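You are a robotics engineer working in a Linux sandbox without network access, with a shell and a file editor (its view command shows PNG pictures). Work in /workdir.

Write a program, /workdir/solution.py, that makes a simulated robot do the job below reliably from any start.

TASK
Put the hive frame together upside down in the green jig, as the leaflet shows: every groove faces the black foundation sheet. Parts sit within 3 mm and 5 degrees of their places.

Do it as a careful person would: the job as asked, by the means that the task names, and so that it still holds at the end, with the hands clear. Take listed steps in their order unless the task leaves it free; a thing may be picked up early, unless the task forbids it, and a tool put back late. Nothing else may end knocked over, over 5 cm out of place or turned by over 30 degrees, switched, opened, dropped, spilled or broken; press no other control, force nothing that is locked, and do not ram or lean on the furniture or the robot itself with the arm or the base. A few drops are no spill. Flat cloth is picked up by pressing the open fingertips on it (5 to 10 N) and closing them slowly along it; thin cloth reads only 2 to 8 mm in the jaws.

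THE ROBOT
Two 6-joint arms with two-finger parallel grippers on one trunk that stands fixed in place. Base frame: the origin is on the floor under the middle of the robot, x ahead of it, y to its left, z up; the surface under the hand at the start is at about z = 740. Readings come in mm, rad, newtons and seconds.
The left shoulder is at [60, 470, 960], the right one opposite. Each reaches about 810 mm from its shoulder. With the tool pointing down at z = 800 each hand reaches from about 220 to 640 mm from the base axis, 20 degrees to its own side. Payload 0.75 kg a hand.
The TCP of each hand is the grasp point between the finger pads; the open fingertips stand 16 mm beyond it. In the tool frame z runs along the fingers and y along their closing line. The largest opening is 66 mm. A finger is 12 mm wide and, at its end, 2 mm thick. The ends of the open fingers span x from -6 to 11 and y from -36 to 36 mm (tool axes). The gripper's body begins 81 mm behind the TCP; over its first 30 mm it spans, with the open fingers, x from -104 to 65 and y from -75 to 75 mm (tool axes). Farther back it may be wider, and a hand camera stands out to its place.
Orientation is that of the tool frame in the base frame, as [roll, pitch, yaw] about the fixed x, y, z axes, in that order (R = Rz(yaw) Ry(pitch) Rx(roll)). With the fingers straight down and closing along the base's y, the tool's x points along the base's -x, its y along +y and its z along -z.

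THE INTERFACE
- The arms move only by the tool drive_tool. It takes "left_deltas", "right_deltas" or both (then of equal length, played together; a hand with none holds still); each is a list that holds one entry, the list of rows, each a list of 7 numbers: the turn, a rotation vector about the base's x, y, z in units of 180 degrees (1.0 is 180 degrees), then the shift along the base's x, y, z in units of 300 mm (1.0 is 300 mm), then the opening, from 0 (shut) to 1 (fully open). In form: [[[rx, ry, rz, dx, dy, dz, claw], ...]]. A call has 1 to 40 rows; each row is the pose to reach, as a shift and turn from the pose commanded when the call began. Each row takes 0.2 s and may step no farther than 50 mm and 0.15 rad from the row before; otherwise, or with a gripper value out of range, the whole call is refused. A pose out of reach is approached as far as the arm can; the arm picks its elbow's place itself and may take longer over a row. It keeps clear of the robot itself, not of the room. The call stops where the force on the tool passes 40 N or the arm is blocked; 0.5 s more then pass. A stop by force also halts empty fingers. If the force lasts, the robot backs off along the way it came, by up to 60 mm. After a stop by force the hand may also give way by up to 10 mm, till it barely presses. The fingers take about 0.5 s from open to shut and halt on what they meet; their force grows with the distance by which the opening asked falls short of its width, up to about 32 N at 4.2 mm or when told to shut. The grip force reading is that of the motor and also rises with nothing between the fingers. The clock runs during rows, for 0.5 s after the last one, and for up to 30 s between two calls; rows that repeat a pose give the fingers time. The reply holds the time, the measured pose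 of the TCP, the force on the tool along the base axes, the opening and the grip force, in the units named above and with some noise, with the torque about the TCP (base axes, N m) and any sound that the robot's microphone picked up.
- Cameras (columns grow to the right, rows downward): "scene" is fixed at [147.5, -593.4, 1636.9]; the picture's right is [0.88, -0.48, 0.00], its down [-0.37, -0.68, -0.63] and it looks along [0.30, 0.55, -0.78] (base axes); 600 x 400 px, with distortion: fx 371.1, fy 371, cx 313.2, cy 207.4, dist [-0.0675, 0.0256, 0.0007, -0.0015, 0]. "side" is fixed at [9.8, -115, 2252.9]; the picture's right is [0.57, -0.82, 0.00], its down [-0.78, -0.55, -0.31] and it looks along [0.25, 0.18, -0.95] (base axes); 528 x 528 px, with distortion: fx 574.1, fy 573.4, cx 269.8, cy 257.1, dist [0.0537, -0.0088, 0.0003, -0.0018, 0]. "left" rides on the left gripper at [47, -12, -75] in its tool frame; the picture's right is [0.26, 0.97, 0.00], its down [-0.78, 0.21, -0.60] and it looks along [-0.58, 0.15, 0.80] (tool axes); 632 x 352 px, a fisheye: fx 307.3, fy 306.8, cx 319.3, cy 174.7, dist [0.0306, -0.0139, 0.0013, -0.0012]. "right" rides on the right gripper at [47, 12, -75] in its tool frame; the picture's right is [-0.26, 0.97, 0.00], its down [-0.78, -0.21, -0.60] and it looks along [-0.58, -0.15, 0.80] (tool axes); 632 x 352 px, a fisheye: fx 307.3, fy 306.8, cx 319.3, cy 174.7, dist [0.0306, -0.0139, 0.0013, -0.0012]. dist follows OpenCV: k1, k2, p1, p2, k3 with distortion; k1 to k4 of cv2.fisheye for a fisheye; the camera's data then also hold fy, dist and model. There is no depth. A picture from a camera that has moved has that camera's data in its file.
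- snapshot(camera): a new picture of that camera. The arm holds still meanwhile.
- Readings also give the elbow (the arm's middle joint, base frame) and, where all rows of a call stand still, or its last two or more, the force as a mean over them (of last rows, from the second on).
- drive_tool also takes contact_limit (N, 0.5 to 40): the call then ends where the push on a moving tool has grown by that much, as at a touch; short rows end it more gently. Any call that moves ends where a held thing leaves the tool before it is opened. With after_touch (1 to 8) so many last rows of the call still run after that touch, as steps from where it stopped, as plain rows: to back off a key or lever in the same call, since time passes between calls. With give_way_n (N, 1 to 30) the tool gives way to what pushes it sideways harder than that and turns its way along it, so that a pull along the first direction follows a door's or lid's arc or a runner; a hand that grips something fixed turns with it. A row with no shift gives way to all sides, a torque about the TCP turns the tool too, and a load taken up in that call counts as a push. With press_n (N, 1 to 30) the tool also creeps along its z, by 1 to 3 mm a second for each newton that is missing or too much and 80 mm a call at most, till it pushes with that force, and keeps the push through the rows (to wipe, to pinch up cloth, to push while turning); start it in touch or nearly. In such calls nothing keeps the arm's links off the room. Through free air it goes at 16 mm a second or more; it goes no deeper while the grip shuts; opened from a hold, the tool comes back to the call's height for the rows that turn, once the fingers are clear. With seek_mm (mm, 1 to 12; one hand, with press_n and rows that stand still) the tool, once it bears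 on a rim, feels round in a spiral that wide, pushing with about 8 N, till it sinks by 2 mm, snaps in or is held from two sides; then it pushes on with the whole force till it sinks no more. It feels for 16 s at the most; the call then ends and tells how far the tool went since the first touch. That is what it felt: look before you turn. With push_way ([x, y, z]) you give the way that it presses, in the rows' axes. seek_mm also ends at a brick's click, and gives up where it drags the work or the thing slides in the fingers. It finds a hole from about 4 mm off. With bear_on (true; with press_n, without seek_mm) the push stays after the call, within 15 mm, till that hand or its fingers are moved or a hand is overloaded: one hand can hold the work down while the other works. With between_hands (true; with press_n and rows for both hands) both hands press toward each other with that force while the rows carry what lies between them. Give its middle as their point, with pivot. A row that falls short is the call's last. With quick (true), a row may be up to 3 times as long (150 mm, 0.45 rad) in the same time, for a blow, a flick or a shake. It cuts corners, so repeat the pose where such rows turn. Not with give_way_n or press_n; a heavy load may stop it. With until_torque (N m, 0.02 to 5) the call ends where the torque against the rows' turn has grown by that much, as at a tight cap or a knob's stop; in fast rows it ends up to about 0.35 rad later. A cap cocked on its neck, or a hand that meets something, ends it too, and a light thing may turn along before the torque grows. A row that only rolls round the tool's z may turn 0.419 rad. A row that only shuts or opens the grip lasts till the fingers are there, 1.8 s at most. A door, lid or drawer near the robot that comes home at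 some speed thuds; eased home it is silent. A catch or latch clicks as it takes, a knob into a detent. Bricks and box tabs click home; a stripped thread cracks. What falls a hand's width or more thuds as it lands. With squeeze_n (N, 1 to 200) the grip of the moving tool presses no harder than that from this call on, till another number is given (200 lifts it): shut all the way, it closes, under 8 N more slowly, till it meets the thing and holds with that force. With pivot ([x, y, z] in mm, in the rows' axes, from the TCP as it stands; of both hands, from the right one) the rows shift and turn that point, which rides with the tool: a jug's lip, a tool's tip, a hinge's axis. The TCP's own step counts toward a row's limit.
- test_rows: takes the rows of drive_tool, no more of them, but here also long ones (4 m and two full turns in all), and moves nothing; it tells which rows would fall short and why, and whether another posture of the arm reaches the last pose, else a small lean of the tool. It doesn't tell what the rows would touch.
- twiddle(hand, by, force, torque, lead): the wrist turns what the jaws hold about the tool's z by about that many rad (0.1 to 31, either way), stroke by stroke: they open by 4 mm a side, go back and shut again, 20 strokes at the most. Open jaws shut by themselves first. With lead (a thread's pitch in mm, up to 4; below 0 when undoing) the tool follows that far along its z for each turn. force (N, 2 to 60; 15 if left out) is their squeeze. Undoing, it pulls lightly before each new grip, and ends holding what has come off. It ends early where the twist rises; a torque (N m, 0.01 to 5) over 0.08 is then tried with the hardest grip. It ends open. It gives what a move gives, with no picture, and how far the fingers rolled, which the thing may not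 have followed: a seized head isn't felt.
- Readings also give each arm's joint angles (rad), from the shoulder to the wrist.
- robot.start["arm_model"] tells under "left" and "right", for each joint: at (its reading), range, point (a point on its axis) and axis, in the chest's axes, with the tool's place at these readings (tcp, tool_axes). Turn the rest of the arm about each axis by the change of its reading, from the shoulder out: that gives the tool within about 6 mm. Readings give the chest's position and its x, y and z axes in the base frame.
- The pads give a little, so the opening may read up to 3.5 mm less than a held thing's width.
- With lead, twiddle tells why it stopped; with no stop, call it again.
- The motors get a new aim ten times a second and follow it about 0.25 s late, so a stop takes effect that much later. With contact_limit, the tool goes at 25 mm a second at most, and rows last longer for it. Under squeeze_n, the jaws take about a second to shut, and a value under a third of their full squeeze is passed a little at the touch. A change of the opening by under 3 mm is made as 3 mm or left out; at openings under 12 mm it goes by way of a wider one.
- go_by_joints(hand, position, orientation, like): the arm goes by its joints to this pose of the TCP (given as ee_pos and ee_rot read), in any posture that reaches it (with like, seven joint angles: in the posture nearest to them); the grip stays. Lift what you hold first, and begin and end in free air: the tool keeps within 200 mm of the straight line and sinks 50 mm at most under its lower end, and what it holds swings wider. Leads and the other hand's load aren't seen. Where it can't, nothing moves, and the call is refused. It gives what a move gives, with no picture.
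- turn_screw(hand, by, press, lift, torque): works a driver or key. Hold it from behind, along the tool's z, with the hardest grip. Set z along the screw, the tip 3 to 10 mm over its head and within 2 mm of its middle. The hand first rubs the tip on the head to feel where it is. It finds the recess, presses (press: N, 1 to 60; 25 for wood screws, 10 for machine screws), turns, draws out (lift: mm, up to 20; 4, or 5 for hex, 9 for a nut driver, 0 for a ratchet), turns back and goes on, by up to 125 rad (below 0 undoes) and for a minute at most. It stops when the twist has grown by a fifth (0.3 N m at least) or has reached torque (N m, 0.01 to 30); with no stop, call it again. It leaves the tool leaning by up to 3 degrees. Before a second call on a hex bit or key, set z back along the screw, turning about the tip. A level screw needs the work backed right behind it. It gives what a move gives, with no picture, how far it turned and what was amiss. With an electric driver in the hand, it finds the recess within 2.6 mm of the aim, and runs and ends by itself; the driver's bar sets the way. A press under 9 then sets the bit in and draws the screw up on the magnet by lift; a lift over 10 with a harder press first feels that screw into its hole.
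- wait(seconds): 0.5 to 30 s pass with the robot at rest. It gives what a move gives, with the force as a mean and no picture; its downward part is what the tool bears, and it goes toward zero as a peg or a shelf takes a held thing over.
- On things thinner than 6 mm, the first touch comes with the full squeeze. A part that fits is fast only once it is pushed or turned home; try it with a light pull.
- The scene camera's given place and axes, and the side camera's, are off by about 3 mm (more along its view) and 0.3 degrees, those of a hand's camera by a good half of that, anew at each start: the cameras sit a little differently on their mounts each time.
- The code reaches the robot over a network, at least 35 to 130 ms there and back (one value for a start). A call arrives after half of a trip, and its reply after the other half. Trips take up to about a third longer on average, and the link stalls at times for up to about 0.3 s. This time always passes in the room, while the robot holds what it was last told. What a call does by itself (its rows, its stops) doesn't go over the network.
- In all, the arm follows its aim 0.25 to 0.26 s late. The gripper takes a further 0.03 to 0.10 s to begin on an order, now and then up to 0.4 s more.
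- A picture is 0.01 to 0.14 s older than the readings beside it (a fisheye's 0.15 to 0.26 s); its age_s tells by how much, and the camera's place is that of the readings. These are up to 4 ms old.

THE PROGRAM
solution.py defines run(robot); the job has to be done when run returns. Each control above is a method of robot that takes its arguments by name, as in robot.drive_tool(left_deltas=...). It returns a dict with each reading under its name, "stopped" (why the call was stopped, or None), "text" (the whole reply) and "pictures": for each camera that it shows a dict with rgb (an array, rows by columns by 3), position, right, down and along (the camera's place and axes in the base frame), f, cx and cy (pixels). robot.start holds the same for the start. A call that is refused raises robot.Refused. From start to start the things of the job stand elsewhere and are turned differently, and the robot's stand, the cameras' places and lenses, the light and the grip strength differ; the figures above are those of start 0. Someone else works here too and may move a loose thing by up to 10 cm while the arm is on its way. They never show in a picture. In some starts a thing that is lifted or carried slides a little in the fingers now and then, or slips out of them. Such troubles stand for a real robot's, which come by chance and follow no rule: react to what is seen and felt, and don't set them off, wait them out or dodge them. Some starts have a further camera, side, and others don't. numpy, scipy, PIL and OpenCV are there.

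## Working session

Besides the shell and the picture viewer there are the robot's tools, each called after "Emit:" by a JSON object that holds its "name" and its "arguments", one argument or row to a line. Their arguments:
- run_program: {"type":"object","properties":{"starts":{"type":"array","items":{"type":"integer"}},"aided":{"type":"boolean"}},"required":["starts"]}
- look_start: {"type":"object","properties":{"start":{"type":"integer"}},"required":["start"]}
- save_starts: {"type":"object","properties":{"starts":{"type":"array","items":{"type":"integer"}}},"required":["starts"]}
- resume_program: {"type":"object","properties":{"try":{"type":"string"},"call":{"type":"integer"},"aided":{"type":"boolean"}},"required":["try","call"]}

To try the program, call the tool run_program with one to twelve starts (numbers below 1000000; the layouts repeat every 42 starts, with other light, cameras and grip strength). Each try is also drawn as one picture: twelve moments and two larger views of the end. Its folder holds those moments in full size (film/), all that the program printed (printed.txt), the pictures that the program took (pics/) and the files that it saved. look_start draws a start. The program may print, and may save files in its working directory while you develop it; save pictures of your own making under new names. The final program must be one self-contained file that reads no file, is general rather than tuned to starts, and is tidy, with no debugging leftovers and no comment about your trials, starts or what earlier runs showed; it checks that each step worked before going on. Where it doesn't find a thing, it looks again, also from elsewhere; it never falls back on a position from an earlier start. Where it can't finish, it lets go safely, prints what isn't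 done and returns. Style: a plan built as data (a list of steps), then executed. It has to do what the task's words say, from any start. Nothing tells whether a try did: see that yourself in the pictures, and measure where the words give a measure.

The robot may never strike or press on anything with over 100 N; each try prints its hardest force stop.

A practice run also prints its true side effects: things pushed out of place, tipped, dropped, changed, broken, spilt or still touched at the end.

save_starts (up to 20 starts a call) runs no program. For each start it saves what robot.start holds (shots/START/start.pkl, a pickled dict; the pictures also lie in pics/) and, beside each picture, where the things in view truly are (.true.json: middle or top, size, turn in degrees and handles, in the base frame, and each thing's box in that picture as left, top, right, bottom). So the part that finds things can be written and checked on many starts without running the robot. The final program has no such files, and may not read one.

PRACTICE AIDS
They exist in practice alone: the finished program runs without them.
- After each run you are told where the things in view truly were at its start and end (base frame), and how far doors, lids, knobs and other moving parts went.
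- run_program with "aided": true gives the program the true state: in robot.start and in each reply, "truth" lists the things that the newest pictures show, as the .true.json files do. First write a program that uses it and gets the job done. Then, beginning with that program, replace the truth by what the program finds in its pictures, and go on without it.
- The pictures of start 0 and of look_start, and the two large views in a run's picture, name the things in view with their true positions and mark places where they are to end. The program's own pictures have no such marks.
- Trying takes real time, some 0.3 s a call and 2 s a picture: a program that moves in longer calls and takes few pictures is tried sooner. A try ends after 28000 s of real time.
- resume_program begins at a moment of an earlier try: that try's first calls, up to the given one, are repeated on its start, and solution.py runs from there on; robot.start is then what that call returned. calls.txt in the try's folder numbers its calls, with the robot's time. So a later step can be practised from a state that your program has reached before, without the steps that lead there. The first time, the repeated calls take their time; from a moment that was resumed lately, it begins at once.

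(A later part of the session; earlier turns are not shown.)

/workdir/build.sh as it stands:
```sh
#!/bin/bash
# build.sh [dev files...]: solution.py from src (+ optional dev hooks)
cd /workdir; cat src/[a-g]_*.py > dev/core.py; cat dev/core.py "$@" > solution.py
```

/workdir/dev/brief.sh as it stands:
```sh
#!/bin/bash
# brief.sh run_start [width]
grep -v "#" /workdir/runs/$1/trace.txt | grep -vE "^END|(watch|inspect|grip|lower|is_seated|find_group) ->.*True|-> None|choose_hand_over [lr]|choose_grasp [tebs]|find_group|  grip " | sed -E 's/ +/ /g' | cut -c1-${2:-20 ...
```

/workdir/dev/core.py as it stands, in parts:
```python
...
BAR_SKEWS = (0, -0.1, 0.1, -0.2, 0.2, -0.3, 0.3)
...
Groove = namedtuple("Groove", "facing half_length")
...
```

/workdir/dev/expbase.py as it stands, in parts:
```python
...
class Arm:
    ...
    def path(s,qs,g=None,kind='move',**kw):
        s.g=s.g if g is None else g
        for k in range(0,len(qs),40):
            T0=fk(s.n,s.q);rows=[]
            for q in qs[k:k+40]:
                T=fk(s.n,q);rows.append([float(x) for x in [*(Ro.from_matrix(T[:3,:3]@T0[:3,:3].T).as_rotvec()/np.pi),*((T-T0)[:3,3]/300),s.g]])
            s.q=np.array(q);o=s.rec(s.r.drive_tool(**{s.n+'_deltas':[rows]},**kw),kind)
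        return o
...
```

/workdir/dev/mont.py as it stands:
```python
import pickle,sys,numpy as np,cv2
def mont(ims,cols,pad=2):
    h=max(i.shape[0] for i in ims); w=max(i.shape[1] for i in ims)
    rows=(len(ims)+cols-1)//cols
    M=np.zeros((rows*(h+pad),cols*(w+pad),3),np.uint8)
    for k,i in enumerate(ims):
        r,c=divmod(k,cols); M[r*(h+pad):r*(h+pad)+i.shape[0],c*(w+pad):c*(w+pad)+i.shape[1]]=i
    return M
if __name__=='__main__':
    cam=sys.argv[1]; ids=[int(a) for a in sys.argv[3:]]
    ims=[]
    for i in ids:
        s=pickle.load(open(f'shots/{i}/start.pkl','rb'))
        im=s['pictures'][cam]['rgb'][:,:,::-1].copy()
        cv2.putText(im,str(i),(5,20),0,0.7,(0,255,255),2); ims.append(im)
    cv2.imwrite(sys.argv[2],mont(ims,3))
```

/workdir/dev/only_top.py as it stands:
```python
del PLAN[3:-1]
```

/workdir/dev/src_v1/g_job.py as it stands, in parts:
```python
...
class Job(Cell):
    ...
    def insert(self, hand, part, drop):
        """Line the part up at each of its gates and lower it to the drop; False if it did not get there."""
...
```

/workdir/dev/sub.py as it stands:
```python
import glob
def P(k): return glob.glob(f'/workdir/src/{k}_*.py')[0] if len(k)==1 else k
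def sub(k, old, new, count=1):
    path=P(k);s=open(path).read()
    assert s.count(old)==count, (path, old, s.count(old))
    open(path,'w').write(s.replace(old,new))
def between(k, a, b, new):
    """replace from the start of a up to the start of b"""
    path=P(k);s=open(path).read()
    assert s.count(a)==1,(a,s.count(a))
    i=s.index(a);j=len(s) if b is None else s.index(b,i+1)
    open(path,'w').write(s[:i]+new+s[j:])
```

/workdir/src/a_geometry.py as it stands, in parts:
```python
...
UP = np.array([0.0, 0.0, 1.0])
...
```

```bash
cd /workdir; python3 - <<'E'
import sys; sys.path.insert(0,'dev')
from sub import sub
sub('b','''drops=(0, 6, 12, 18, 26, 34, 41, 46, 50), rolls=(0, -0.09, 0.09, -0.13, 0.13), skews=BAR_SKEWS,
        groove=Groove(UP, 80)),''','''drops=(0, 6, 12, 18, 26, 34, 41, 47), rolls=(0, -0.09, 0.09, -0.13, 0.13), skews=BAR_SKEWS,
        groove=Groove(UP, 80)),''')
E
./build.sh dev/hooks.py dev/only_top.py; cd dev; cat far.py; OMP_NUM_THREADS=1 python3 far2.py 2>&1 | cut -c1-260 | head -70
```

```text
import sys, numpy as np
sys.path.insert(0,'/workdir/dev')
import core as S
from core import *
np.set_printoptions(precision=2, suppress=True, linewidth=200)
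def world(x,y,placed):
    J = pose((x,y,754), about(Z,np.pi/2))
    L = pose((x+100,y-120,740), about(Z,-np.pi/2))@GROUPS["leaflet"]["leaflet"]
    sol=[FURNITURE,(J,SHAPES["jig"].boxes),(L,SHAPES["leaflet"].boxes)]+[(J@PLACES[p],SHAPES[p].boxes) for p in placed]
    return J,sol
order=["top bar","end bar A","end bar B","sheet","bottom bar"]
if __name__=="__main__":
  for x,y in [(540,30),(590,30),(600,-20),(635,80),(640,80),(644,80),(648,80),(652,80)]:
    print(x,y)
    for k,part in enumerate(order):
        J,sol=world(x,y,order[:k]); kind=KINDS[part]
        for hand in HANDS:
            w=placing_ways(hand,part,J@PLACES[part],kind.grasps,kind.symmetries,sol)
            tot=w.cost+kind.grasps.cost; i=tot.argmin()
            if np.isfinite(tot[i]):
                T=J@PLACES[part]@kind.symmetries[int(w.symmetry[i])]@kind.grasps.tool[i]
                print("  ",part,hand,np.isfinite(tot).sum(),"cost %.2f roll %.2f drop %.0f"%(tot[i],w.roll[i],w.drop[i]),"tcp",T[:3,3]-J[:3,3],"z",T[:3,2],"w",kind.grasps.width[i])
            else: print("  ",part,hand,"none")
top 640
  drop 34 roll -0.05 none
  drop 34 roll -0.09 none
  drop 34 roll -0.13 none
  drop 41 roll -0.05 none
  drop 41 roll -0.09 none
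  drop 41 roll -0.13 4 | c 3.15 (g 1.60) reach 594 tcp [-1.63 68.36 62.85] z [ 0.1  -0.64 -0.76] | c 4.03 (g 2.60) reach 593 tcp [-1.83 69.64 64.37] z [ 0.1  -0.64 -0.76]
  drop 44 roll -0.05 none
  drop 44 roll -0.09 none
  drop 44 roll -0.13 12 | c 2.60 (g 0.95) reach 595 tcp [-1.14 65.14 62.05] z [ 0.1  -0.64 -0.76] | c 4.02 (g 2.60) reach 586 tcp [-1.59 71.49 65.54] z [ 0.08 -0.77 -0.64]
  drop 47 roll -0.05 none
  drop 47 roll -0.09 6 | c 4.11 (g 2.05) reach 595 tcp [-1.13 83.36 68.91] z [ 0.07 -0.64 -0.76] | c 4.73 (g 3.05) reach 588 tcp [-1.1  86.49 68.59] z [ 0.06 -0.77 -0.64]
  drop 47 roll -0.13 32 | c 2.21 (g 0.95) reach 595 tcp [-1.14 65.14 65.05] z [ 0.1  -0.64 -0.76] | c 3.51 (g 2.60) reach 586 tcp [-1.59 71.49 68.54] z [ 0.08 -0.77 -0.64]
  drop 50 roll -0.05 none
  drop 50 roll -0.09 16 | c 3.18 (g 1.40) reach 589 tcp [-0.7  81.13 67.11] z [ 0.06 -0.77 -0.64] | c 4.13 (g 3.05) reach 588 tcp [-1.1  86.49 71.59] z [ 0.06 -0.77 -0.64]
  drop 50 roll -0.13 62 | c 2.02 (g 0.95) reach 588 tcp [-1.01 66.13 67.08] z [ 0.08 -0.77 -0.64] | c 4.44 (g 3.05) reach 581 tcp [-1.32 87.99 69.41] z [ 0.06 -0.87 -0.5 ]
top 645
  drop 34 roll -0.05 none
  drop 34 roll -0.09 none
  drop 34 roll -0.13 none
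  drop 41 roll -0.05 none
  drop 41 roll -0.09 none
  drop 41 roll -0.13 none
  drop 44 roll -0.05 none
  drop 44 roll -0.09 none
  drop 44 roll -0.13 4 | c 4.26 (g 2.60) reach 598 tcp [-1.83 69.64 67.37] z [ 0.1  -0.64 -0.76] | c 4.26 (g 2.60) reach 598 tcp [-1.83 69.64 67.37] z [ 0.1  -0.64 -0.76]
  drop 47 roll -0.05 none
  drop 47 roll -0.09 none
  drop 47 roll -0.13 8 | c 4.01 (g 2.60) reach 591 tcp [-1.59 71.49 68.54] z [ 0.08 -0.77 -0.64] | c 4.01 (g 2.60) reach 591 tcp [-1.59 71.49 68.54] z [ 0.08 -0.77 -0.64]
  drop 50 roll -0.05 none
  drop 50 roll -0.09 none
  drop 50 roll -0.13 24 | c 3.21 (g 1.60) reach 598 tcp [-1.63 68.36 71.85] z [ 0.1  -0.64 -0.76] | c 4.20 (g 3.05) reach 587 tcp [-1.59 86.49 71.54] z [ 0.08 -0.77 -0.64]
top 650
  drop 34 roll -0.05 none
  drop 34 roll -0.09 none
  drop 34 roll -0.13 none
  drop 41 roll -0.05 none
  drop 41 roll -0.09 none
  drop 41 roll -0.13 none
  drop 44 roll -0.05 none
  drop 44 roll -0.09 none
  drop 44 roll -0.13 none
  drop 47 roll -0.05 none
  drop 47 roll -0.09 none
  drop 47 roll -0.13 2 | c 5.39 (g 3.05) reach 598 tcp [-1.83 84.64 70.37] z [ 0.1  -0.64 -0.76] | c 5.39 (g 3.05) reach 598 tcp [-1.83 84.64 70.37] z [ 0.1  -0.64 -0.76]
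  drop 50 roll -0.05 none
  drop 50 roll -0.09 none
  drop 50 roll -0.13 6 | c 4.11 (g 2.05) reach 598 tcp [-1.63 83.36 71.85] z [ 0.1  -0.64 -0.76] | c 4.73 (g 3.05) reach 592 tcp [-1.59 86.49 71.54] z [ 0.08 -0.77 -0.64]
sheet 640
  drop 36 roll 0 none
  drop 50 roll 0 24 | c 2.49 (g 1.26) reach 600 tcp [  0.   90.  190.5] z [-0. -1.  0.] | c 4.02 (g 2.91) reach 599 tcp [  0.   97.  190.5] z [-0. -1.  0.]
  drop 62 roll 0 56 | c 2.34 (g 1.11) reach 601 tcp [  0.   84.  202.5] z [-0. -1.  0.] | c 3.91 (g 2.73) reach 596 tcp [  0.   97.  185.5] z [-0. -1.  0.]
  drop 75 roll 0 104 | c 2.01 (g 0.79) reach 601 tcp [  0.    83.97 178.85] z [ 0.   -0.98 -0.17] | c 3.68 (g 2.73) reach 596 tcp [  0.   97.  198.5] z [-0. -1.  0.]
  drop 90 roll 0 192 | c 1.90 (g 0.93) reach 598 tcp [  0.   84.  213.5] z [-0. -1.  0.] | c 3.61 (g 2.59) reach 593 tcp [  0.   97.  193.5] z [-0. -1.  0.]
  drop 105 roll 0 292 | c 1.70 (g 0.75) reach 597 tcp [  0.    83.97 188.35] z [ 0.   -0.98 -0.17] | c 3.67 (g 2.55) reach 590 tcp [  0.  97. 188.] z [-0. -1.  0.]
sheet 645
  drop 36 roll 0 none
  drop 50 roll 0 none
  drop 62 roll 0 none
  drop 75 roll 0 none
  drop 90 roll 0 32 | c 3.09 (g 1.55) reach 601 tcp [  0.    94.8  175.26] z [ 0.   -0.98 -0.17] | c 3.99 (g 2.55) reach 600 tcp [  0.    96.77 175.6 ] z [-0.   -0.98 -0.17]
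  drop 105 roll 0 72 | c 2.43 (g 0.90) reach 601 tcp [  0.    89.88 189.39] z [-0.   -0.98 -0.17] | c 3.97 (g 2.59) reach 598 tcp [  0.   97.  208.5] z [-0. -1.  0.]
sheet 650
  drop 36 roll 0 none
  drop 50 roll 0 none
  drop 62 roll 0 none
  drop 75 roll 0 none
  drop 90 roll 0 none
  drop 105 roll 0 none
bottom 640
```

Emit:
{"name": "run_program", "arguments": {
  "starts": [35,77,119,161,203,245],
  "aided": true
}}

```text
start 35: the program ran to its end; ended at 890 s after 352 calls; force stops 0; side effects: none; picture: runs/033_start35/film.png
truly, at the start (base frame, mm): frame top bar middle [534.0, -187.0, 769.0], turned -96.0 degrees; frame end bar middle [497.0, 424.0, 829.0], turned -55.0 degrees; frame end bar middle [555.0, 342.0, 829.0], turned -55.0 degrees; foundation sheet middle [579.0, 421.0, 820.0], turned -55.0 degrees; frame bottom bar middle [593.0, -193.0, 765.0], turned -96.0 degrees; bar rest middle [563.0, -190.0, 750.0], turned -96.0 degrees
truly, at the end (base frame, mm): frame top bar middle [640.0, 80.0, 764.0], turned -90.0 degrees; frame end bar middle [497.0, 424.0, 829.0], turned -55.0 degrees; frame end bar middle [555.0, 342.0, 829.0], turned -55.0 degrees; foundation sheet middle [579.0, 421.0, 820.0], turned -55.0 degrees; frame bottom bar middle [593.0, -193.0, 765.0], turned -96.0 degrees; frame parts rack middle [551.0, 400.0, 761.0], turned -55.0 degrees; queen cell cup middle [610.0, -495.0, 769.0], turned -90.0 degrees; bar rest middle [563.0, -190.0, 750.0], turned -96.0 degrees
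[276 c118] Trying to lay in the top bar: no hand can take the top bar to its seat.
[573 c232] Trying to lay in the top bar: no hand can take the top bar to its seat.
[890 c352] The frame is together.

start 77: the program ran to its end; ended at 668 s after 286 calls; force stops 5, the hardest at 40 N; side effects: none; picture: runs/033_start77/film.png
truly, at the start (base frame, mm): frame top bar middle [534.0, -187.0, 769.0], turned -96.0 degrees; frame end bar middle [497.0, 424.0, 829.0], turned -55.0 degrees; frame end bar middle [555.0, 342.0, 829.0], turned -55.0 degrees; foundation sheet middle [579.0, 421.0, 820.0], turned -55.0 degrees; frame bottom bar middle [593.0, -193.0, 765.0], turned -96.0 degrees; queen cell cup middle [610.0, -595.0, 769.0], turned -90.0 degrees; cell bar middle [525.0, -810.0, 751.0], turned -90.0 degrees; queen cell cup middle [610.0, -545.0, 769.0], turned -90.0 degrees; queen cell cup middle [610.0, -495.0, 769.0], turned -90.0 degrees; cup rack middle [640.0, -545.0, 750.0], turned -90.0 degrees; queen cell cup middle [670.0, -570.0, 769.0], turned -90.0 degrees; queen cell cup middle [670.0, -520.0, 769.0], turned -90.0 degrees
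truly, at the end (base frame, mm): frame top bar middle [642.0, 78.0, 796.0], turned -91.0 degrees; frame end bar middle [497.0, 424.0, 829.0], turned -55.0 degrees; frame end bar middle [555.0, 342.0, 829.0], turned -55.0 degrees; foundation sheet middle [579.0, 421.0, 820.0], turned -55.0 degrees; frame bottom bar middle [593.0, -193.0, 765.0], turned -96.0 degrees; frame parts rack middle [551.0, 400.0, 761.0], turned -55.0 degrees; queen cell cup middle [610.0, -495.0, 769.0], turned -90.0 degrees; bar rest middle [563.0, -190.0, 750.0], turned -96.0 degrees
[166 c73] Trying to lay in the top bar: the top bar has slid too far in the left hand.
[338 c145] Trying to lay in the top bar: no hand can take the top bar to its seat.
[586 c243] Trying to lay in the top bar: the top bar is not in its seat.
[623 c260] Trying to lay in the top bar: the left arm was stopped.
[626 c263] Trying to lay in the top bar: the left arm was stopped.
[631 c268] Trying to lay in the top bar: the left arm was stopped.
[638 c273] Trying to lay in the top bar: the left arm was stopped.
[648 c277] Trying to lay in the top bar: the left arm was stopped.
[655 c281] Trying to lay down what is held: the top bar left the left hand.
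[668 c286] Not done: lay in the top bar; take the hands away.

start 119: the program ran to its end; ended at 1606 s after 624 calls; force stops 0; side effects: none; picture: runs/033_start119/film.png
truly, at the start (base frame, mm): frame top bar middle [534.0, -187.0, 769.0], turned -96.0 degrees; frame end bar middle [497.0, 424.0, 829.0], turned -55.0 degrees; frame end bar middle [555.0, 342.0, 829.0], turned -55.0 degrees; foundation sheet middle [579.0, 421.0, 820.0], turned -55.0 degrees; frame bottom bar middle [593.0, -193.0, 765.0], turned -96.0 degrees; bar rest middle [563.0, -190.0, 750.0], turned -96.0 degrees
truly, at the end (base frame, mm): frame top bar middle [640.0, 68.0, 772.0], turned -90.0 degrees; frame end bar middle [497.0, 424.0, 829.0], turned -55.0 degrees; frame end bar middle [555.0, 342.0, 829.0], turned -55.0 degrees; foundation sheet middle [579.0, 421.0, 820.0], turned -55.0 degrees; frame bottom bar middle [593.0, -193.0, 765.0], turned -96.0 degrees; frame parts rack middle [551.0, 400.0, 761.0], turned -55.0 degrees; queen cell cup middle [610.0, -495.0, 769.0], turned -90.0 degrees; bar rest middle [563.0, -190.0, 750.0], turned -96.0 degrees
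[261 c112] Trying to lay in the top bar: no hand can take the top bar to its seat.
[365 c144] Trying to lay in the top bar: the top bar left the left hand.
[642 c257] Trying to lay in the top bar: no hand can take the top bar to its seat.
[744 c291] Trying to lay in the top bar: the top bar left the right hand.
[1035 c405] Trying to lay in the top bar: no hand can take the top bar to its seat.
[1321 c517] Trying to lay in the top bar: no hand can take the top bar to its seat.
[1423 c550] Trying to lay in the top bar: the top bar left the left hand.
[1597 c622] Trying to lay in the top bar: the top bar is not in its seat.
[1606 c624] Not done: lay in the top bar; take the hands away.

start 161: the program ran to its end; ended at 248 s after 102 calls; force stops 0; side effects: none; picture: runs/033_start161/film.png
truly, at the start (base frame, mm): frame top bar middle [534.0, -187.0, 769.0], turned -96.0 degrees; frame end bar middle [497.0, 424.0, 829.0], turned -55.0 degrees; frame end bar middle [555.0, 342.0, 829.0], turned -55.0 degrees; foundation sheet middle [579.0, 421.0, 820.0], turned -55.0 degrees; frame bottom bar middle [593.0, -193.0, 765.0], turned -96.0 degrees; frame parts rack middle [551.0, 400.0, 761.0], turned -55.0 degrees; bar rest middle [563.0, -190.0, 750.0], turned -96.0 degrees
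truly, at the end (base frame, mm): frame top bar middle [641.0, 80.0, 764.0], turned -90.0 degrees; frame end bar middle [497.0, 424.0, 829.0], turned -55.0 degrees; frame end bar middle [555.0, 342.0, 829.0], turned -55.0 degrees; foundation sheet middle [579.0, 421.0, 820.0], turned -55.0 degrees; frame bottom bar middle [593.0, -193.0, 765.0], turned -96.0 degrees; frame parts rack middle [551.0, 400.0, 761.0], turned -55.0 degrees; queen cell cup middle [610.0, -495.0, 769.0], turned -90.0 degrees
[248 c102] The frame is together.

start 203: the program ran to its end; ended at 724 s after 309 calls; force stops 12, the hardest at 40 N; side effects: none; picture: runs/033_start203/film.png
truly, at the start (base frame, mm): frame top bar middle [534.0, -187.0, 769.0], turned -96.0 degrees; frame end bar middle [497.0, 424.0, 829.0], turned -55.0 degrees; frame end bar middle [555.0, 342.0, 829.0], turned -55.0 degrees; foundation sheet middle [579.0, 421.0, 820.0], turned -55.0 degrees; frame bottom bar middle [593.0, -193.0, 765.0], turned -96.0 degrees; bar rest middle [563.0, -190.0, 750.0], turned -96.0 degrees
truly, at the end (base frame, mm): frame top bar middle [356.0, 64.0, 749.0], turned -95.0 degrees; frame end bar middle [497.0, 424.0, 829.0], turned -55.0 degrees; frame end bar middle [555.0, 342.0, 829.0], turned -55.0 degrees; foundation sheet middle [579.0, 421.0, 820.0], turned -55.0 degrees; frame bottom bar middle [593.0, -193.0, 765.0], turned -96.0 degrees; frame parts rack middle [551.0, 400.0, 761.0], turned -55.0 degrees; queen cell cup middle [610.0, -495.0, 769.0], turned -90.0 degrees; bar rest middle [563.0, -190.0, 750.0], turned -96.0 degrees
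[269 c117] Trying to lay in the top bar: no hand can take the top bar to its seat.
[462 c190] Trying to lay in the top bar: the top bar is not in its seat.
[511 c208] Trying to lay in the top bar: the left arm was stopped.
[518 c213] Trying to lay in the top bar: the left arm was stopped.
[523 c218] Trying to lay in the top bar: the left arm was stopped.
[526 c221] Trying to lay in the top bar: the left arm was stopped.
[538 c225] Trying to lay in the top bar: the top bar left the left hand.
[642 c262] Trying to lay in the top bar: the left arm was stopped.
[648 c266] Trying to lay down what is held: the left arm was stopped.
[655 c270] Trying to lay down what is held: the left arm was stopped.
[661 c274] Trying to lay down what is held: the left arm was stopped.
[666 c278] Trying to lay down what is held: the left arm was stopped.
[672 c282] Trying to lay down what is held: the left arm was stopped.
[678 c286] Trying to lay down what is held: the left arm was stopped.
[684 c290] Trying to lay down what is held: the left arm was stopped.
[724 c309] Not done: lay in the top bar; take the hands away.

start 245: the program ran to its end; ended at 304 s after 145 calls; force stops 4, the hardest at 40 N; side effects: none; picture: runs/033_start245/film.png
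truly, at the start (base frame, mm): frame top bar middle [534.0, -187.0, 769.0], turned -96.0 degrees; frame end bar middle [497.0, 424.0, 829.0], turned -55.0 degrees; frame end bar middle [555.0, 342.0, 829.0], turned -55.0 degrees; foundation sheet middle [579.0, 421.0, 820.0], turned -55.0 degrees; frame bottom bar middle [593.0, -193.0, 765.0], turned -96.0 degrees; queen cell cup middle [610.0, -595.0, 769.0], turned -90.0 degrees; cell bar middle [525.0, -810.0, 751.0], turned -90.0 degrees; queen cell cup middle [610.0, -545.0, 769.0], turned -90.0 degrees; queen cell cup middle [610.0, -495.0, 769.0], turned -90.0 degrees; frame parts rack middle [551.0, 400.0, 761.0], turned -55.0 degrees; cup rack middle [640.0, -545.0, 750.0], turned -90.0 degrees; queen cell cup middle [670.0, -570.0, 769.0], turned -90.0 degrees; queen cell cup middle [670.0, -520.0, 769.0], turned -90.0 degrees
truly, at the end (base frame, mm): frame top bar middle [640.0, 85.0, 772.0], turned -90.0 degrees; frame end bar middle [497.0, 424.0, 829.0], turned -55.0 degrees; frame end bar middle [555.0, 342.0, 829.0], turned -55.0 degrees; foundation sheet middle [579.0, 421.0, 820.0], turned -55.0 degrees; frame bottom bar middle [593.0, -193.0, 765.0], turned -96.0 degrees; frame parts rack middle [551.0, 400.0, 761.0], turned -55.0 degrees; queen cell cup middle [610.0, -495.0, 769.0], turned -90.0 degrees
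[217 c100] Trying to lay in the top bar: the top bar is not in its seat.
[254 c116] Trying to lay in the top bar: the left arm was stopped.
[258 c119] Trying to lay in the top bar: the left arm was stopped.
[261 c122] Trying to lay in the top bar: the left arm was stopped.
[267 c127] Trying to lay in the top bar: the left arm was stopped.
[267 c127] Trying to lay in the top bar: go_by_joints was refused: it found no way there; nothing moved.
[267 c127] Trying to lay in the top bar: go_by_joints was refused: it found no way there; nothing moved.
[267 c127] Trying to lay in the top bar: go_by_joints was refused: it found no way there; nothing moved.
[267 c127] Trying to lay down what is held: go_by_joints was refused: it found no way there; nothing moved.
[267 c127] Trying to lay down what is held: go_by_joints was refused: it found no way there; nothing moved.
[267 c127] Trying to lay down what is held: go_by_joints was refused: it found no way there; nothing moved.
[267 c127] Trying to lay down what is held: go_by_joints was refused: it found no way there; nothing moved.
[267 c127] Trying to lay down what is held: go_by_joints was refused: it found no way there; nothing moved.
[267 c127] Trying to lay down what is held: go_by_joints was refused: it found no way there; nothing moved.
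[267 c127] Trying to lay down what is held: go_by_joints was refused: it found no way there; nothing moved.
[267 c127] Trying to lay down what is held: go_by_joints was refused: it found no way there; nothing moved.
[287 c129] Trying to take the left hand away: the top bar left the left hand.
[304 c134] Not done: lay in the top bar; take the hands away.
```

```bash
cd /workdir; dev/brief.sh 033_start245 260 | sed -n 1,70p; echo ------; dev/brief.sh 033_start161 260 | sed -n 8,70p
```

```text
[ 51.9 c23] locate top bar
[ 51.9 c23] inspect right top bar
[ 60.5 c25] choose_grasp -> (right, G(p=[31. -0. 14.] z=[-0.5 0. -0.9] x=[-0.9 0. 0.5] w=27.0 c=0.20)) (3.2s cpu)
[ 60.5 c25] close_in right top bar G(p=[31. -0. 14.] z=[-0.5 0. -0.9] x=[-0.9 0. 0.5] w=27.0 c=0.20) 0.0
[ 91.7 c37] creep right True q3 1.47 turn [ 0.1 -0.1 0.2] (-2.2 -21.8 39) (-2.0 -18.9 35) (-0.8 -16.4 30) (-1.0 -13.8 24) (-0.4 -10.8 18) (-0.9 -8.6 14) (0.7 -4.4 9) (-1.1 -1.6 3) (0.3 -0.7 1)
[ 95.5 c40] lift_clear right top bar
[ 95.5 c40] inspect left top bar
[ 99.7 c42] choose_hand_over -> (G(p=[-32. -13. 9.] z=[0.2 1. 0. ] x=[ 1. -0.2 0. ] w=18.7 c=5.63), T[449.7 -28.2 901.3]) (1.7s cpu)
[ 99.7 c42] hand_over right top bar G(p=[-32. -13. 9.] z=[0.2 1. 0. ] x=[ 1. -0.2 0. ] w=18.7 c=5.63) T[449.7 -28.2 901.3]
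[ 99.7 c42] park left
[ 111.2 c44] inspect left top bar
[ 114.8 c46] close_in left top bar G(p=[-32. -13. 9.] z=[0.2 1. 0. ] x=[ 1. -0.2 0. ] w=18.7 c=5.63)
[ 139.9 c59] creep left True q3 1.22 turn [-0.1 0. 0. ] (-26.0 9.7 40) (-24.7 10.3 35) (-21.7 9.9 29) (-18.3 7.8 25) (-14.9 6.1 20) (-11.6 4.6 15) (-7.3 3.3 11) (-4.4 1.6 6) (-0.9 -0.9 2) (-0.5 0.8 -1)
[ 141.4 c60] let_go right 27.1
[ 145.4 c62] put left top bar Way(c=4.63 s=1 roll=0.13 drop=47)
[ 161.6 c65] watch right top bar 0.5 4
[ 177.1 c74] lower left top bar Way(c=4.35 s=0 roll=0.13 drop=47)
[ 190.0 c81] creep left True q3 1.36 turn [-0.1 -0.1 0.1] (0.4 0.3 22) (0.6 0.5 17) (0.4 1.3 12) (-0.3 -0.2 7) (0.1 -0.9 2) (0.6 -0.6 3) (-0.2 -0.2 -2)
[ 196.1 c86] creep left True q3 1.35 turn [-0.3 -0.1 0.4] (-0.6 -0.4 11) (-0.4 -0.3 6) (0.5 0.7 0)
[ 196.1 c87] watch right top bar 1.0 2
[ 202.4 c91] height top bar
[ 202.4 c91] height -> 48.2 (0.0s cpu)
[ 202.4 c91] height top bar
[ 202.4 c91] height -> 48.2 (0.0s cpu)
[ 202.4 c91] let_go left 18.5
[ 206.6 c94] watch right top bar 0.5 3
[ 216.7 c100] seated? top bar False [-0.8 -0.4 25. ] 11.1 deg
Trying to lay in the top bar: the top bar is not in its seat.
[ 216.7 c100] locate top bar
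[ 216.7 c100] inspect left top bar
[ 224.2 c103] seated? top bar False [-1. -0.4 29.1] 13.0 deg
[ 224.2 c103] choose_grasp -> (left, G(p=[60. 13. 9.] z=[-0. -1. 0.] x=[-1. 0. 0.] w=18.7 c=1.60)) (2.9s cpu)
[ 224.2 c103] close_in left top bar G(p=[60. 13. 9.] z=[-0. -1. 0.] x=[-1. 0. 0.] w=18.7 c=1.60) 0.1
[ 250.8 c114] creep left True q3 1.29 turn [-0.5 -0.2 0.1] (-41.2 -2.6 10) (-35.2 -2.3 7) (-28.8 -1.4 7) (-23.2 -2.2 5) (-17.7 -1.5 4) (-11.1 -0.5 2) (-5.6 -0.0 2) (0.4 -0.4 0)
[ 254.3 c116] ** drive_tool ['left_deltas'] ['stops so far: 1, the hardest at 40 N', 'stopped in row 7 (left hand): the force on the tool passed its limit at 40 N (the readings are from after the stop); the commanded pose is now the measured one'] stopped in r
Trying to lay in the top bar: the left arm was stopped.
[ 254.3 c116] lift_clear left top bar
[ 254.3 c116] inspect right top bar
[ 255.6 c118] ** go_by_joints ['hand', 'position', 'orientation', 'like'] ['stops so far: 1, the hardest at 40 N'] None
[ 257.5 c119] ** drive_tool ['left_deltas'] ['stops so far: 2, the hardest at 40 N', 'stopped in row 7 (left hand): the force on the tool passed its limit at 40 N (the readings are from after the stop); the commanded pose is now the measured one'] stopped in r
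Trying to lay in the top bar: the left arm was stopped.
[ 257.5 c119] lift_clear left top bar
[ 257.5 c119] inspect right top bar
[ 259.1 c121] ** go_by_joints ['hand', 'position', 'orientation', 'like'] ['stops so far: 2, the hardest at 40 N'] None
[ 260.8 c122] ** drive_tool ['left_deltas'] ['stops so far: 3, the hardest at 40 N', 'stopped in row 6 (left hand): the force on the tool passed its limit at 40 N (the readings are from after the stop); the commanded pose is now the measured one'] stopped in r
Trying to lay in the top bar: the left arm was stopped.
[ 260.8 c122] lift_clear left top bar
[ 260.8 c122] inspect right top bar
[ 261.8 c123] ** go_by_joints ['hand', 'position', 'orientation', 'like'] ['stops so far: 3, the hardest at 40 N'] None
[ 264.0 c124] ** drive_tool ['right_deltas'] ['stops so far: 3, the hardest at 40 N'] None
[ 265.0 c126] ** go_by_joints ['hand', 'position', 'orientation', 'like'] ['stops so far: 3, the hardest at 40 N'] None
[ 266.8 c127] ** drive_tool ['left_deltas'] ['stops so far: 4, the hardest at 40 N', 'stopped in row 6 (left hand): the force on the tool passed its limit at 40 N (the readings are from after the stop); the commanded pose is now the measured one'] stopped in r
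Trying to lay in the top bar: the left arm was stopped.
[ 266.8 c127] set_down left
[ 266.8 c127] park right
Trying to lay in the top bar: go_by_joints was refused: it found no way there; nothing moved.
[ 266.8 c127] set_down left
[ 266.8 c127] park right
Trying to lay in the top bar: go_by_joints was refused: it found no way there; nothing moved.
[ 266.8 c127] set_down left
[ 266.8 c127] park right
Trying to lay in the top bar: go_by_joints was refused: it found no way there; nothing moved.
[ 266.8 c127] give_up
[ 266.8 c127] set_down left
[ 266.8 c127] park right
Trying to lay down what is held: go_by_joints was refused: it found no way there; nothing moved.
[ 266.8 c127] set_down left
[ 266.8 c127] park right
Trying to lay down what is held: go_by_joints was refused: it found no way there; nothing moved.
[ 266.8 c127] set_down left
------
[ 85.8 c41] choose_hand_over -> (G(p=[-30. -13. 9.] z=[0. 1. 0.] x=[-1. 0. 0.] w=18.7 c=5.82), T[ 441.8 -126.7 922.5]) (1.5s cpu)
[ 85.8 c41] hand_over right top bar G(p=[-30. -13. 9.] z=[0. 1. 0.] x=[-1. 0. 0.] w=18.7 c=5.82) T[ 441.8 -126.7 922.5]
[ 85.8 c41] park left
[ 106.7 c44] inspect left top bar
[ 110.8 c46] close_in left top bar G(p=[-30. -13. 9.] z=[0. 1. 0.] x=[-1. 0. 0.] w=18.7 c=5.82)
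[ 139.1 c58] creep left True q3 1.25 turn [-0.3 -0.3 0.1] (-13.5 42.1 -0) (-11.3 37.0 1) (-10.8 30.3 -2) (-6.7 25.1 -0) (-5.0 18.8 -1) (-4.4 12.7 -0) (-2.1 7.3 0) (-0.0 1.7 -1) (-0.4 0.7 1)
[ 140.7 c59] let_go right 26.9
[ 144.6 c61] put left top bar Way(c=4.84 s=1 roll=0.13 drop=47)
[ 166.3 c65] watch right top bar 0.5 4
[ 190.3 c74] GROOVE against top bar -0.4 
[ 190.3 c74] lower left top bar Way(c=4.74 s=0 roll=0.13 drop=47)
[ 200.3 c79] creep left True q3 1.24 turn [ 0.3 -0. 0.1] (0.9 0.5 18) (0.8 0.1 14) (-0.7 -0.1 7) (0.5 0.0 2) (0.3 0.7 -1)
[ 209.8 c86] creep left True q3 1.21 turn [ 0.3 -0.3 0.2] (0.0 -0.0 11) (-0.3 -0.4 5) (-0.1 -0.7 2) (0.2 -0.4 1) (-0.1 0.7 -0)
[ 209.8 c87] watch right top bar 1.0 2
[ 219.1 c91] height top bar
[ 219.1 c91] height -> 46.7 (0.0s cpu)
[ 219.1 c91] height top bar
[ 219.1 c91] height -> 46.7 (0.0s cpu)
[ 219.1 c91] let_go left 18.5
[ 223.5 c94] watch right top bar 0.5 3
[ 235.9 c100] seated? top bar True [0.8 0.4 0.7] 0.3 deg
[ 235.9 c100] park left
[ 241.9 c101] park right
The frame is together.
```

```bash
cd /workdir; dev/brief.sh 033_start119 220 | grep -E "choose|Trying|put|seated|lower|height|set_down|creep left"| sed -n 1,120p
```

```text
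[ 50.8 c24] choose_grasp -> (right, G(p=[16. -0. 14.] z=[-0.6 0. -0.8] x=[-0.8 0. 0.6] w=27.0 c=0.05)) (3.3s cpu)
[ 87.4 c41] choose_hand_over -> (G(p=[-30. -13. 9.] z=[0. 1. 0.] x=[-1. 0. 0.] w=18.7 c=5.82), T[ 458.7 -125.1 900.2]) (1.5s cpu)
[ 129.1 c57] creep left True q3 1.22 turn [-0.3 -0.3 0.2] (-39.5 18.7 6) (-33.0 16.2 4) (-28.2 11.5 3) (-22.5 10.4 3) (-17.5 7.3 1) (-12.8 6.1 0) (-7.8 2.9 2) (-1.8 0.4 1) (0.3 -1.5 0)
[ 134.3 c60] choose_hand_over -> (G(p=[47. -0. 13.] z=[-0.8 0. -0.6] x=[-0.6 0. 0.8] w=27.0 c=0.46), T[420. -21.1 992.3]) (2.8s cpu)
[ 191.3 c81] choose_hand_over -> (G(p=[-32. -13. 9.] z=[0.2 1. 0. ] x=[-1. 0.2 0. ] w=18.7 c=5.64), T[391.9 -2.1 953.8]) (1.5s cpu)
[ 230.2 c98] creep left True q3 1.89 turn [-0.1 -0. 0.2] (-37.6 17.8 14) (-32.8 14.8 13) (-27.9 12.5 10) (-23.2 10.8 8) (-18.4 7.3 8) (-12.6 6.4 5) (-7.7 3.5 3) (-2.4 0.1 1) (-0.2 0.4 1)
[ 235.7 c101] set_down left
[ 257.6 c110] creep left True q3 1.89 turn [0.4 0.1 0. ] (-0.5 1.5 44) (0.6 -0.6 37) (0.2 -0.3 31) (-0.2 0.1 25) (-0.4 0.1 17) (0.1 0.3 11) (-0.0 0.1 6) (-0.3 0.7 1)
Trying to lay in the top bar: no hand can take the top bar to its seat.
[ 335.9 c130] choose_grasp -> (left, G(p=[ 2. 13. 9.] z=[-0.2 -1. 0. ] x=[ 1. -0.2 0. ] w=18.7 c=0.80)) (3.6s cpu)
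[ 360.4 c142] creep left True q3 1.76 turn [0. 0. 0.1] (-6.2 5.5 47) (-4.7 5.1 41) (-3.4 4.0 36) (-2.8 3.0 30) (-3.5 3.2 24) (-2.5 3.4 17) (-2.2 2.3 10) (0.1 0.7 4) (0.5 0.1 1)
Trying to lay in the top bar: the top bar left the left hand.
[ 440.4 c167] choose_grasp -> (left, G(p=[ -2. -13. 9.] z=[0.2 1. 0. ] x=[-1. 0.2 0. ] w=18.7 c=0.80)) (3.6s cpu)
[ 466.9 c179] creep left True q3 1.76 turn [ 0.1 0.1 -0.1] (-5.4 5.8 44) (-5.4 3.9 39) (-4.5 3.2 34) (-3.8 3.2 27) (-3.1 2.9 21) (-2.8 2.6 14) (-0.6 0.1 8) (0.4 0.0 3) (0.3 0.4 1)
[ 476.3 c185] choose_hand_over -> (G(p=[46. -0. 14.] z=[-0.5 0. -0.9] x=[-0.9 0. 0.5] w=27.0 c=0.60), T[357.1 134.1 971.6]) (2.7s cpu)
[ 518.7 c203] choose_hand_over -> (G(p=[ -2. -13. 9.] z=[0.2 1. 0. ] x=[-1. 0.2 0. ] w=18.7 c=5.62), T[372. 24.9 906.8]) (1.7s cpu)
[ 551.5 c219] creep left True q3 1.53 turn [ 0.1 -0.2 -0. ] (-26.5 6.8 36) (-22.5 6.9 33) (-20.5 5.4 26) (-16.9 4.6 21) (-14.3 3.5 16) (-10.5 1.6 13) (-6.5 1.1 9) (-3.0 0.2 4) (0.3 -0.4 -0)
[ 557.0 c222] choose_hand_over -> (G(p=[46. -0. 14.] z=[-0.3 0. -0.9] x=[ 0.9 0. -0.3] w=27.0 c=0.61), T[347.6 -25.6 899.6]) (2.8s cpu)
[ 605.5 c242] set_down right
Trying to lay in the top bar: no hand can take the top bar to its seat.
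[ 711.5 c276] choose_grasp -> (right, G(p=[-30. -0. 20.] z=[ 0. 0. -1.] x=[-1. 0. -0.] w=27.0 c=0.87)) (2.9s cpu)
Trying to lay in the top bar: the top bar left the right hand.
[ 816.8 c312] choose_grasp -> (right, G(p=[-33. -0. 20.] z=[ 0.3 0. -0.9] x=[0.9 0. 0.3] w=27.0 c=0.94)) (4.7s cpu)
[ 867.1 c332] choose_hand_over -> (G(p=[30. 13. 9.] z=[ 0. -1. 0.] x=[1. 0. 0.] w=18.7 c=5.83), T[469.9 -11.1 943.3]) (1.6s cpu)
[ 895.5 c347] creep left True q3 1.31 turn [-0. -0.4 -0.5] (-0.2 43.5 14) (-1.4 37.7 9) (-0.2 32.0 8) (-0.5 25.6 6) (0.5 20.2 5) (0.1 15.5 3) (-0.1 9.6 3) (-0.3 4.3 1) (-0.1 -0.9 -0)
[ 901.0 c350] choose_hand_over -> (G(p=[-29. -2. 9.] z=[-0.3 0.9 0. ] x=[-0.9 -0.3 0. ] w=18.7 c=0.20), T[436. -4.9 944.7]) (2.5s cpu)
[ 944.4 c370] choose_hand_over -> (G(p=[30. 13. 9.] z=[ 0. -1. 0.] x=[1. 0. 0.] w=18.7 c=5.83), T[372.6 62. 927.9]) (1.7s cpu)
[ 986.2 c387] creep left True q3 1.71 turn [-0.2 -0.2 -0.1] (9.8 45.0 2) (9.5 39.3 4) (8.3 33.7 3) (7.0 27.5 4) (5.2 20.4 -1) (3.5 15.2 0) (1.6 9.5 2) (0.8 3.7 1) (-0.9 -0.1 1)
[ 991.5 c390] set_down left
[1031.2 c403] creep left True q3 1.09 turn [0.1 0. 0. ] (1.3 -1.3 49) (1.0 -0.3 44) (-0.5 0.3 38) (-0.5 1.0 30) (-1.1 0.7 23) (1.1 -0.8 20) (0.5 -0.2 15) (-0.2 -0.9 9) (-0.2 0.2 2) (-0.4 0.1 -1)
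Trying to lay in the top bar: no hand can take the top bar to its seat.
[1106.9 c424] choose_grasp -> (left, G(p=[-30. -13. 9.] z=[0. 1. 0.] x=[-1. 0. 0.] w=18.7 c=1.00)) (3.7s cpu)
[1136.2 c437] creep left True q3 1.12 turn [-0.3 -0.2 0.2] (0.6 0.8 47) (1.0 1.0 43) (0.2 1.8 36) (0.4 -0.2 32) (-0.9 1.7 25) (1.2 -0.5 18) (0.5 0.2 14) (0.2 -0.3 8) (-0.0 0.2 1) (0.0 0.0 0)
[1147.8 c443] choose_hand_over -> (G(p=[17. -0. 13.] z=[-0.8 0. -0.6] x=[-0.6 0. 0.8] w=27.0 c=0.07), T[430.2 -22.1 939.7]) (2.8s cpu)
[1193.1 c461] choose_hand_over -> (G(p=[-30. -13. 9.] z=[0. 1. 0.] x=[-1. 0. 0.] w=18.7 c=5.83), T[358.3 -29.2 898.4]) (1.6s cpu)
[1233.7 c480] creep left True q3 1.60 turn [-0.3 -0.2 0.1] (-27.7 10.3 34) (-25.4 9.1 28) (-22.0 7.4 25) (-18.4 6.4 22) (-14.8 5.0 17) (-10.9 4.4 13) (-7.7 2.3 8) (-3.6 0.8 3) (-1.9 0.2 0) (-1.3 -0.3 1) (0.9 0.1 0)
[1239.2 c483] choose_hand_over -> (G(p=[19. -0. 19.] z=[-0.5 0. -0.9] x=[ 0.9 0. -0.5] w=27.0 c=0.21), T[413.2 -10.6 898.5]) (2.9s cpu)
[1288.6 c503] set_down right
Trying to lay in the top bar: no hand can take the top bar to its seat.
[1392.9 c536] choose_grasp -> (left, G(p=[-68. -0. 22.] z=[ 0.6 0. -0.8] x=[-0.8 0. -0.6] w=27.0 c=1.60)) (4.5s cpu)
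[1418.9 c548] creep left True q3 1.43 turn [-0.1 -0.1 -0.2] (7.2 27.9 36) (5.1 25.8 29) (5.9 20.8 26) (5.7 16.7 23) (3.4 13.7 18) (2.5 9.8 12) (1.0 6.9 8) (1.4 1.7 5) (-0.4 0.8 -0)
Trying to lay in the top bar: the top bar left the left hand.
[1485.3 c570] choose_grasp -> (left, G(p=[68. -0. 22.] z=[-0.6 0. -0.8] x=[ 0.8 0. -0.6] w=27.0 c=1.60)) (5.4s cpu)
[1516.9 c582] creep left True q3 1.44 turn [ 0. -0.1 -0.1] (7.6 26.5 34) (5.6 24.6 29) (4.9 20.4 25) (3.6 15.8 21) (2.4 12.3 16) (2.6 9.1 11) (2.1 4.8 6) (0.1 1.2 2) (-0.4 0.4 1)
[1528.3 c588] put left top bar Way(c=4.73 s=0 roll=-0.13 drop=47)
[1557.8 c599] lower left top bar Way(c=4.63 s=0 roll=-0.13 drop=47)
[1567.5 c604] creep left True q3 0.64 turn [ 0.2 -0.1 -0.1] (0.7 2.3 19) (-1.2 -0.6 12) (2.7 -0.8 13) (-1.2 0.5 3) (-0.7 0.3 1)
[1574.8 c610] creep left True q3 0.65 turn [ 0. -0.4 -0.3] (-1.0 0.8 7) (0.3 -0.9 4) (1.2 -0.9 4) (-0.4 -0.6 -1)
[1578.6 c613] height top bar
[1578.6 c613] height -> 45.9 (0.0s cpu)
[1578.6 c613] height top bar
[1578.6 c613] height -> 45.9 (0.0s cpu)
[1597.3 c622] seated? top bar False [ 0.1 -12.2 7.7] 3.7 deg
Trying to lay in the top bar: the top bar is not in its seat.
```

```bash
cd /workdir; tail -45 runs/033_start119/trace.txt | cut -c1-220; ls runs/033_start119/pics | tail -12; cat dev/ov.py | head -40
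```

```text
[1557.8 c599]   lower left top bar Way(c=4.63 s=0 roll=-0.13 drop=47)
[1567.5 c604]     creep left True q3 0.64 turn [ 0.2 -0.1 -0.1] (0.7 2.3 19) (-1.2 -0.6 12) (2.7 -0.8 13) (-1.2 0.5 3) (-0.7 0.3 1)
[1567.5 c605]       #124 left jig: True n49 m0.92 f1.00 s1 moved [0.3 0.2 0.3] g1.0
[1567.5 c606]       #125 right jig: True n359 m0.89 f0.94 s1 moved [0.2 0.  0.1] g1.0
[1567.5 c606]       #125 right top bar: True n178 m0.87 f1.00 s1 moved [ 0.1 -0.3  0.1] g9.0
[1574.8 c610]     creep left True q3 0.65 turn [ 0.  -0.4 -0.3] (-1.0 0.8 7) (0.3 -0.9 4) (1.2 -0.9 4) (-0.4 -0.6 -1)
[1574.8 c611]       #126 left jig: True n90 m0.55 f0.87 s1 moved [-0.   0.2 -0.2] g1.0
[1574.8 c611]     watch right top bar 1.0 2
[1578.6 c613]         #127 right jig: True n336 m0.84 f0.91 s1 moved [0.3 0.  0. ] g1.0
[1578.6 c613]         #127 right top bar: True n127 m0.89 f1.00 s1 moved [ 0.   0.4 -0.3] g10.0
[1578.6 c613]       watch -> True (0.9s cpu)
[1578.6 c613]     height top bar
[1578.6 c613]       height -> 45.9 (0.0s cpu)
[1578.6 c613]     lower -> True (1.5s cpu)
[1578.6 c613]   height top bar
[1578.6 c613]     height -> 45.9 (0.0s cpu)
[1578.6 c613]   let_go left 27.1
[1582.8 c616]     #128 left jig: True n244 m0.71 f0.85 s2 moved [-0.5 -0.  -0.1] g1.0
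[1582.8 c616]     #128 left top bar: True n93 m0.89 f1.00 s2 moved [-1.2  9.3 -2.4] g11.0
[1582.8 c616]   watch right top bar 0.5 3
[1586.7 c618]       #129 right jig: True n540 m0.83 f0.88 s0 moved [0.1 0.2 0. ] g1.0
[1586.7 c618]       #129 right top bar: True n171 m0.71 f0.98 s3 | n169 m0.72 f0.98 s3 | n196 m0.93 f0.99 s3 moved [-0.3 12.  -3.7] g12.0
[1591.2 c620]       #130 right jig: True n420 m0.88 f0.92 s1 moved [-0.4 -0.5  0. ] g1.0
[1591.2 c620]       #130 right top bar: True n140 m0.98 f1.00 s2 moved [-0.9 -0.3 -0.6] g13.0
[1597.3 c622]       #131 right jig: True n374 m0.82 f0.92 s0 moved [-0.1  0.2  0. ] g1.0
[1597.3 c622]       #131 right top bar: True n175 m0.84 f0.99 s0 moved [-0.1 -0.   0. ] g14.0
[1597.3 c622]     watch -> True (3.0s cpu)
[1597.3 c622] seated? top bar False [  0.1 -12.2   7.7] 3.7 deg
Trying to lay in the top bar: the top bar is not in its seat.
[1597.3 c622] give_up
[1597.3 c622]   park left
[1601.2 c623]   park right
Not done: lay in the top bar; take the hands away.
END jig [642.2  80.2 774. ] [-0.  -0.  19.7]
END leaflet [812.4 -45.8 871.7] [-126.7 -169.7  117.4]
END rest [ 566.3 -188.4  750.2] [-268.2   77.    -4.3]
END bottom bar [ 596.1 -192.7  764.8] [-272.7   47.2   10.3]
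END rack [550.  400.  760.5] [320.2  91.    6.5]
END end bar A [496.7 423.8 829.5] [344.1 144.2  75.5]
END end bar B [554.1 341.8 829.5] [262.   87.1  75.5]
END sheet [578.7 420.1 820.5] [340.1  62.2  66.5]
END top bar [642.3  68.  771.3] [-12.2  -0.1  17.1]
END left [-1.86 -0.08 -0.18  4.57  0.47  2.32] [ 0.    0.06 -0.07 -0.18 -0.05  0.  ]
END right [-0.38 -0.01 -0.12  1.56 -0.7   2.06] [ 0.   -0.02  0.07  0.55 -0.24  0.  ]
END peak MB 413 cpu 328
667_left.json
667_left.png
669_right.json
669_right.png
672_left.json
672_left.png
674_right.json
674_right.png
676_right.json
676_right.png
678_right.json
678_right.png
"""ov.py run out.png scale cols ids... : pictures with the model (after) drawn in"""
import sys,pickle,glob;sys.path.insert(0,'/workdir/dev')
from core import *
from mont import mont
from servo import rundir
def load(run): return pickle.load(open(rundir(run)+'/log.pkl','rb'))
CL={'jig':(255,0,255),'top bar':(0,255,255),'bottom bar':(255,255,0),'sheet':(0,0,255),'end bar A':(255,128,0),'end bar B':(0,128,255),'rack':(0,255,0),'rest':(0,255,0),'leaflet':(255,0,0)}
def draw(e,sc,poses=None,balls=False,crop=None,flip=True):
    im=cv2.resize(e['data']['rgb'][:,:,::-1].copy(),None,fx=sc,fy=sc,interpolation=cv2.INTER_CUBIC)
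    p=Picture(e['data'],e['eye'],e['balls'],e['grey'])
    if poses is None: poses=e.get('after') or {n:v[0] for n,v in e['before'].items()}
    for n,T in poses.items():
        o=outline(p,SHAPES[n],T,[(SHAPES[m],U) for m,U in poses.items() if m!=n])
        for uv in p.lens.project(apply(T,o.points)):
            u,v=((uv+.5)*sc-.5).round().astype(int);im[v:v+(1 if sc<2 else 2),u:u+(1 if sc<2 else 2)]=CL[n]
    if crop: x0,y0,x1,y1=[int(c*sc) for c in crop];im=im[y0:y1,x0:x1].copy()
    if flip and e['cam'] in HANDS: im=im[::-1,::-1].copy()
    return im
if __name__=='__main__':
    L=load(sys.argv[1]);sc=float(sys.argv[3]);ims=[]
    ids=[]
    for a in sys.argv[5:]:
        if '-' in a: x,y=a.split('-');ids+=[str(i) for i in range(int(x),min(int(y)+1,len(L)))]
        else: ids.append(a)
    for a in ids:
        i=int(a.rstrip('rb'));e=L[i]
        im=draw(e,sc,{} if a.endswith('r') else {n:v[0] for n,v in e['before'].items()} if a.endswith('b') else None)
        cv2.putText(im,f"{a} {e['cam']}",(5,20),0,0.7,(0,255,255),2);ims.append(im)
    cv2.imwrite('/workdir/view/'+sys.argv[2].split('/')[-1],mont(ims,int(sys.argv[4])))
```

```bash
cd /workdir; python3 dev/ov.py 033_start119 a.png 1.3 2 126r 127r 128r 130r
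```

```text
Traceback (most recent call last):
  File "/workdir/dev/ov.py", line 20, in <module>
    L=load(sys.argv[1]);sc=float(sys.argv[3]);ims=[]
  File "/workdir/dev/ov.py", line 6, in load
    def load(run): return pickle.load(open(rundir(run)+'/log.pkl','rb'))
                                           ~~~~~~^^^^^
  File "/workdir/dev/servo.py", line 5, in rundir
    a,_,b=str(run).partition('_');return sorted(glob.glob(f'/workdir/runs/{int(a):03d}_start{b or "*"}'))[0]
                                         ~~~~~~~~~~~~~~~~~~~~~~~~~~~~~~~~~~~~~~~~~~~~~~~~~~~~~~~~~~~~~~~~^^^
IndexError: list index out of range
```

View /workdir/view/a.png

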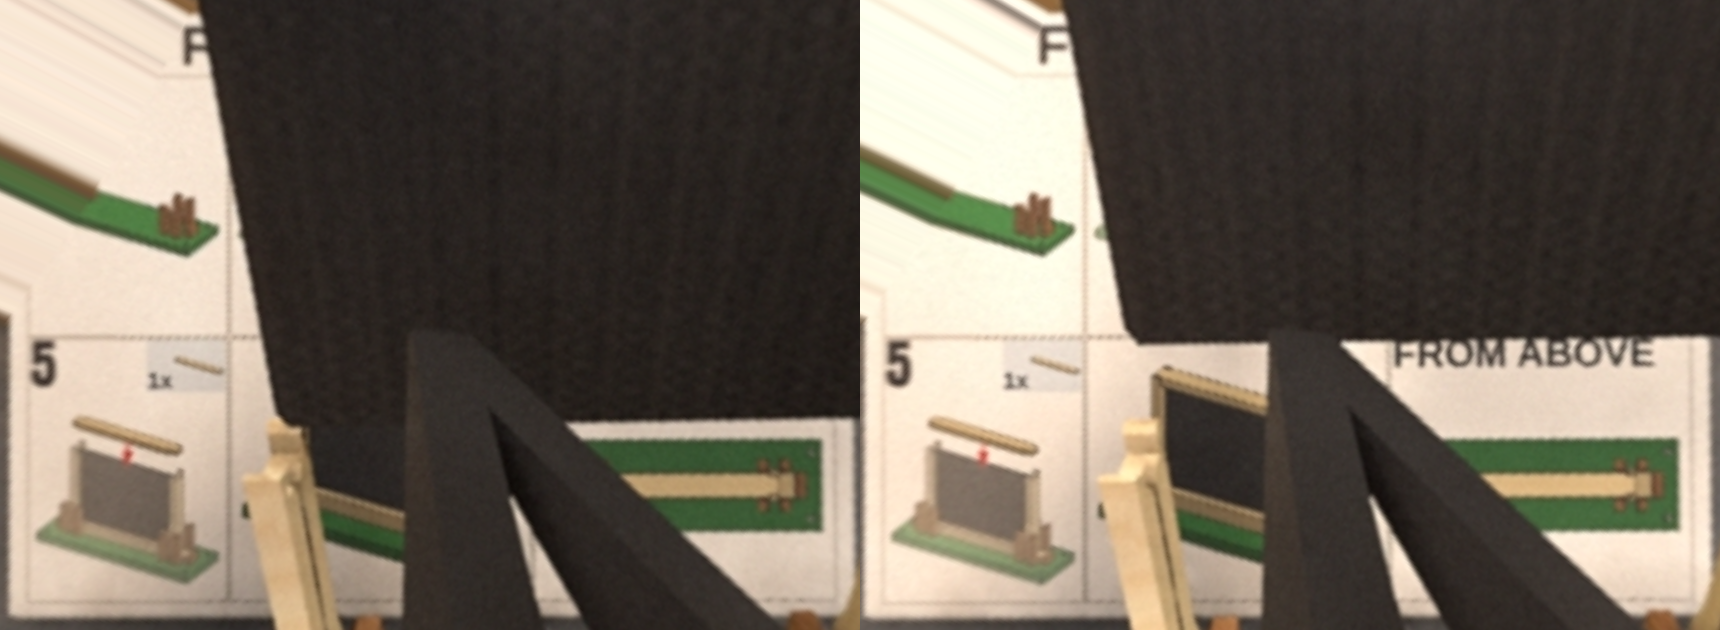

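```bash
cd /workdir; python3 dev/ov.py 33_119 a.png 1.3 2 126r 127r 128r 130r
```

```text
(no output)
```

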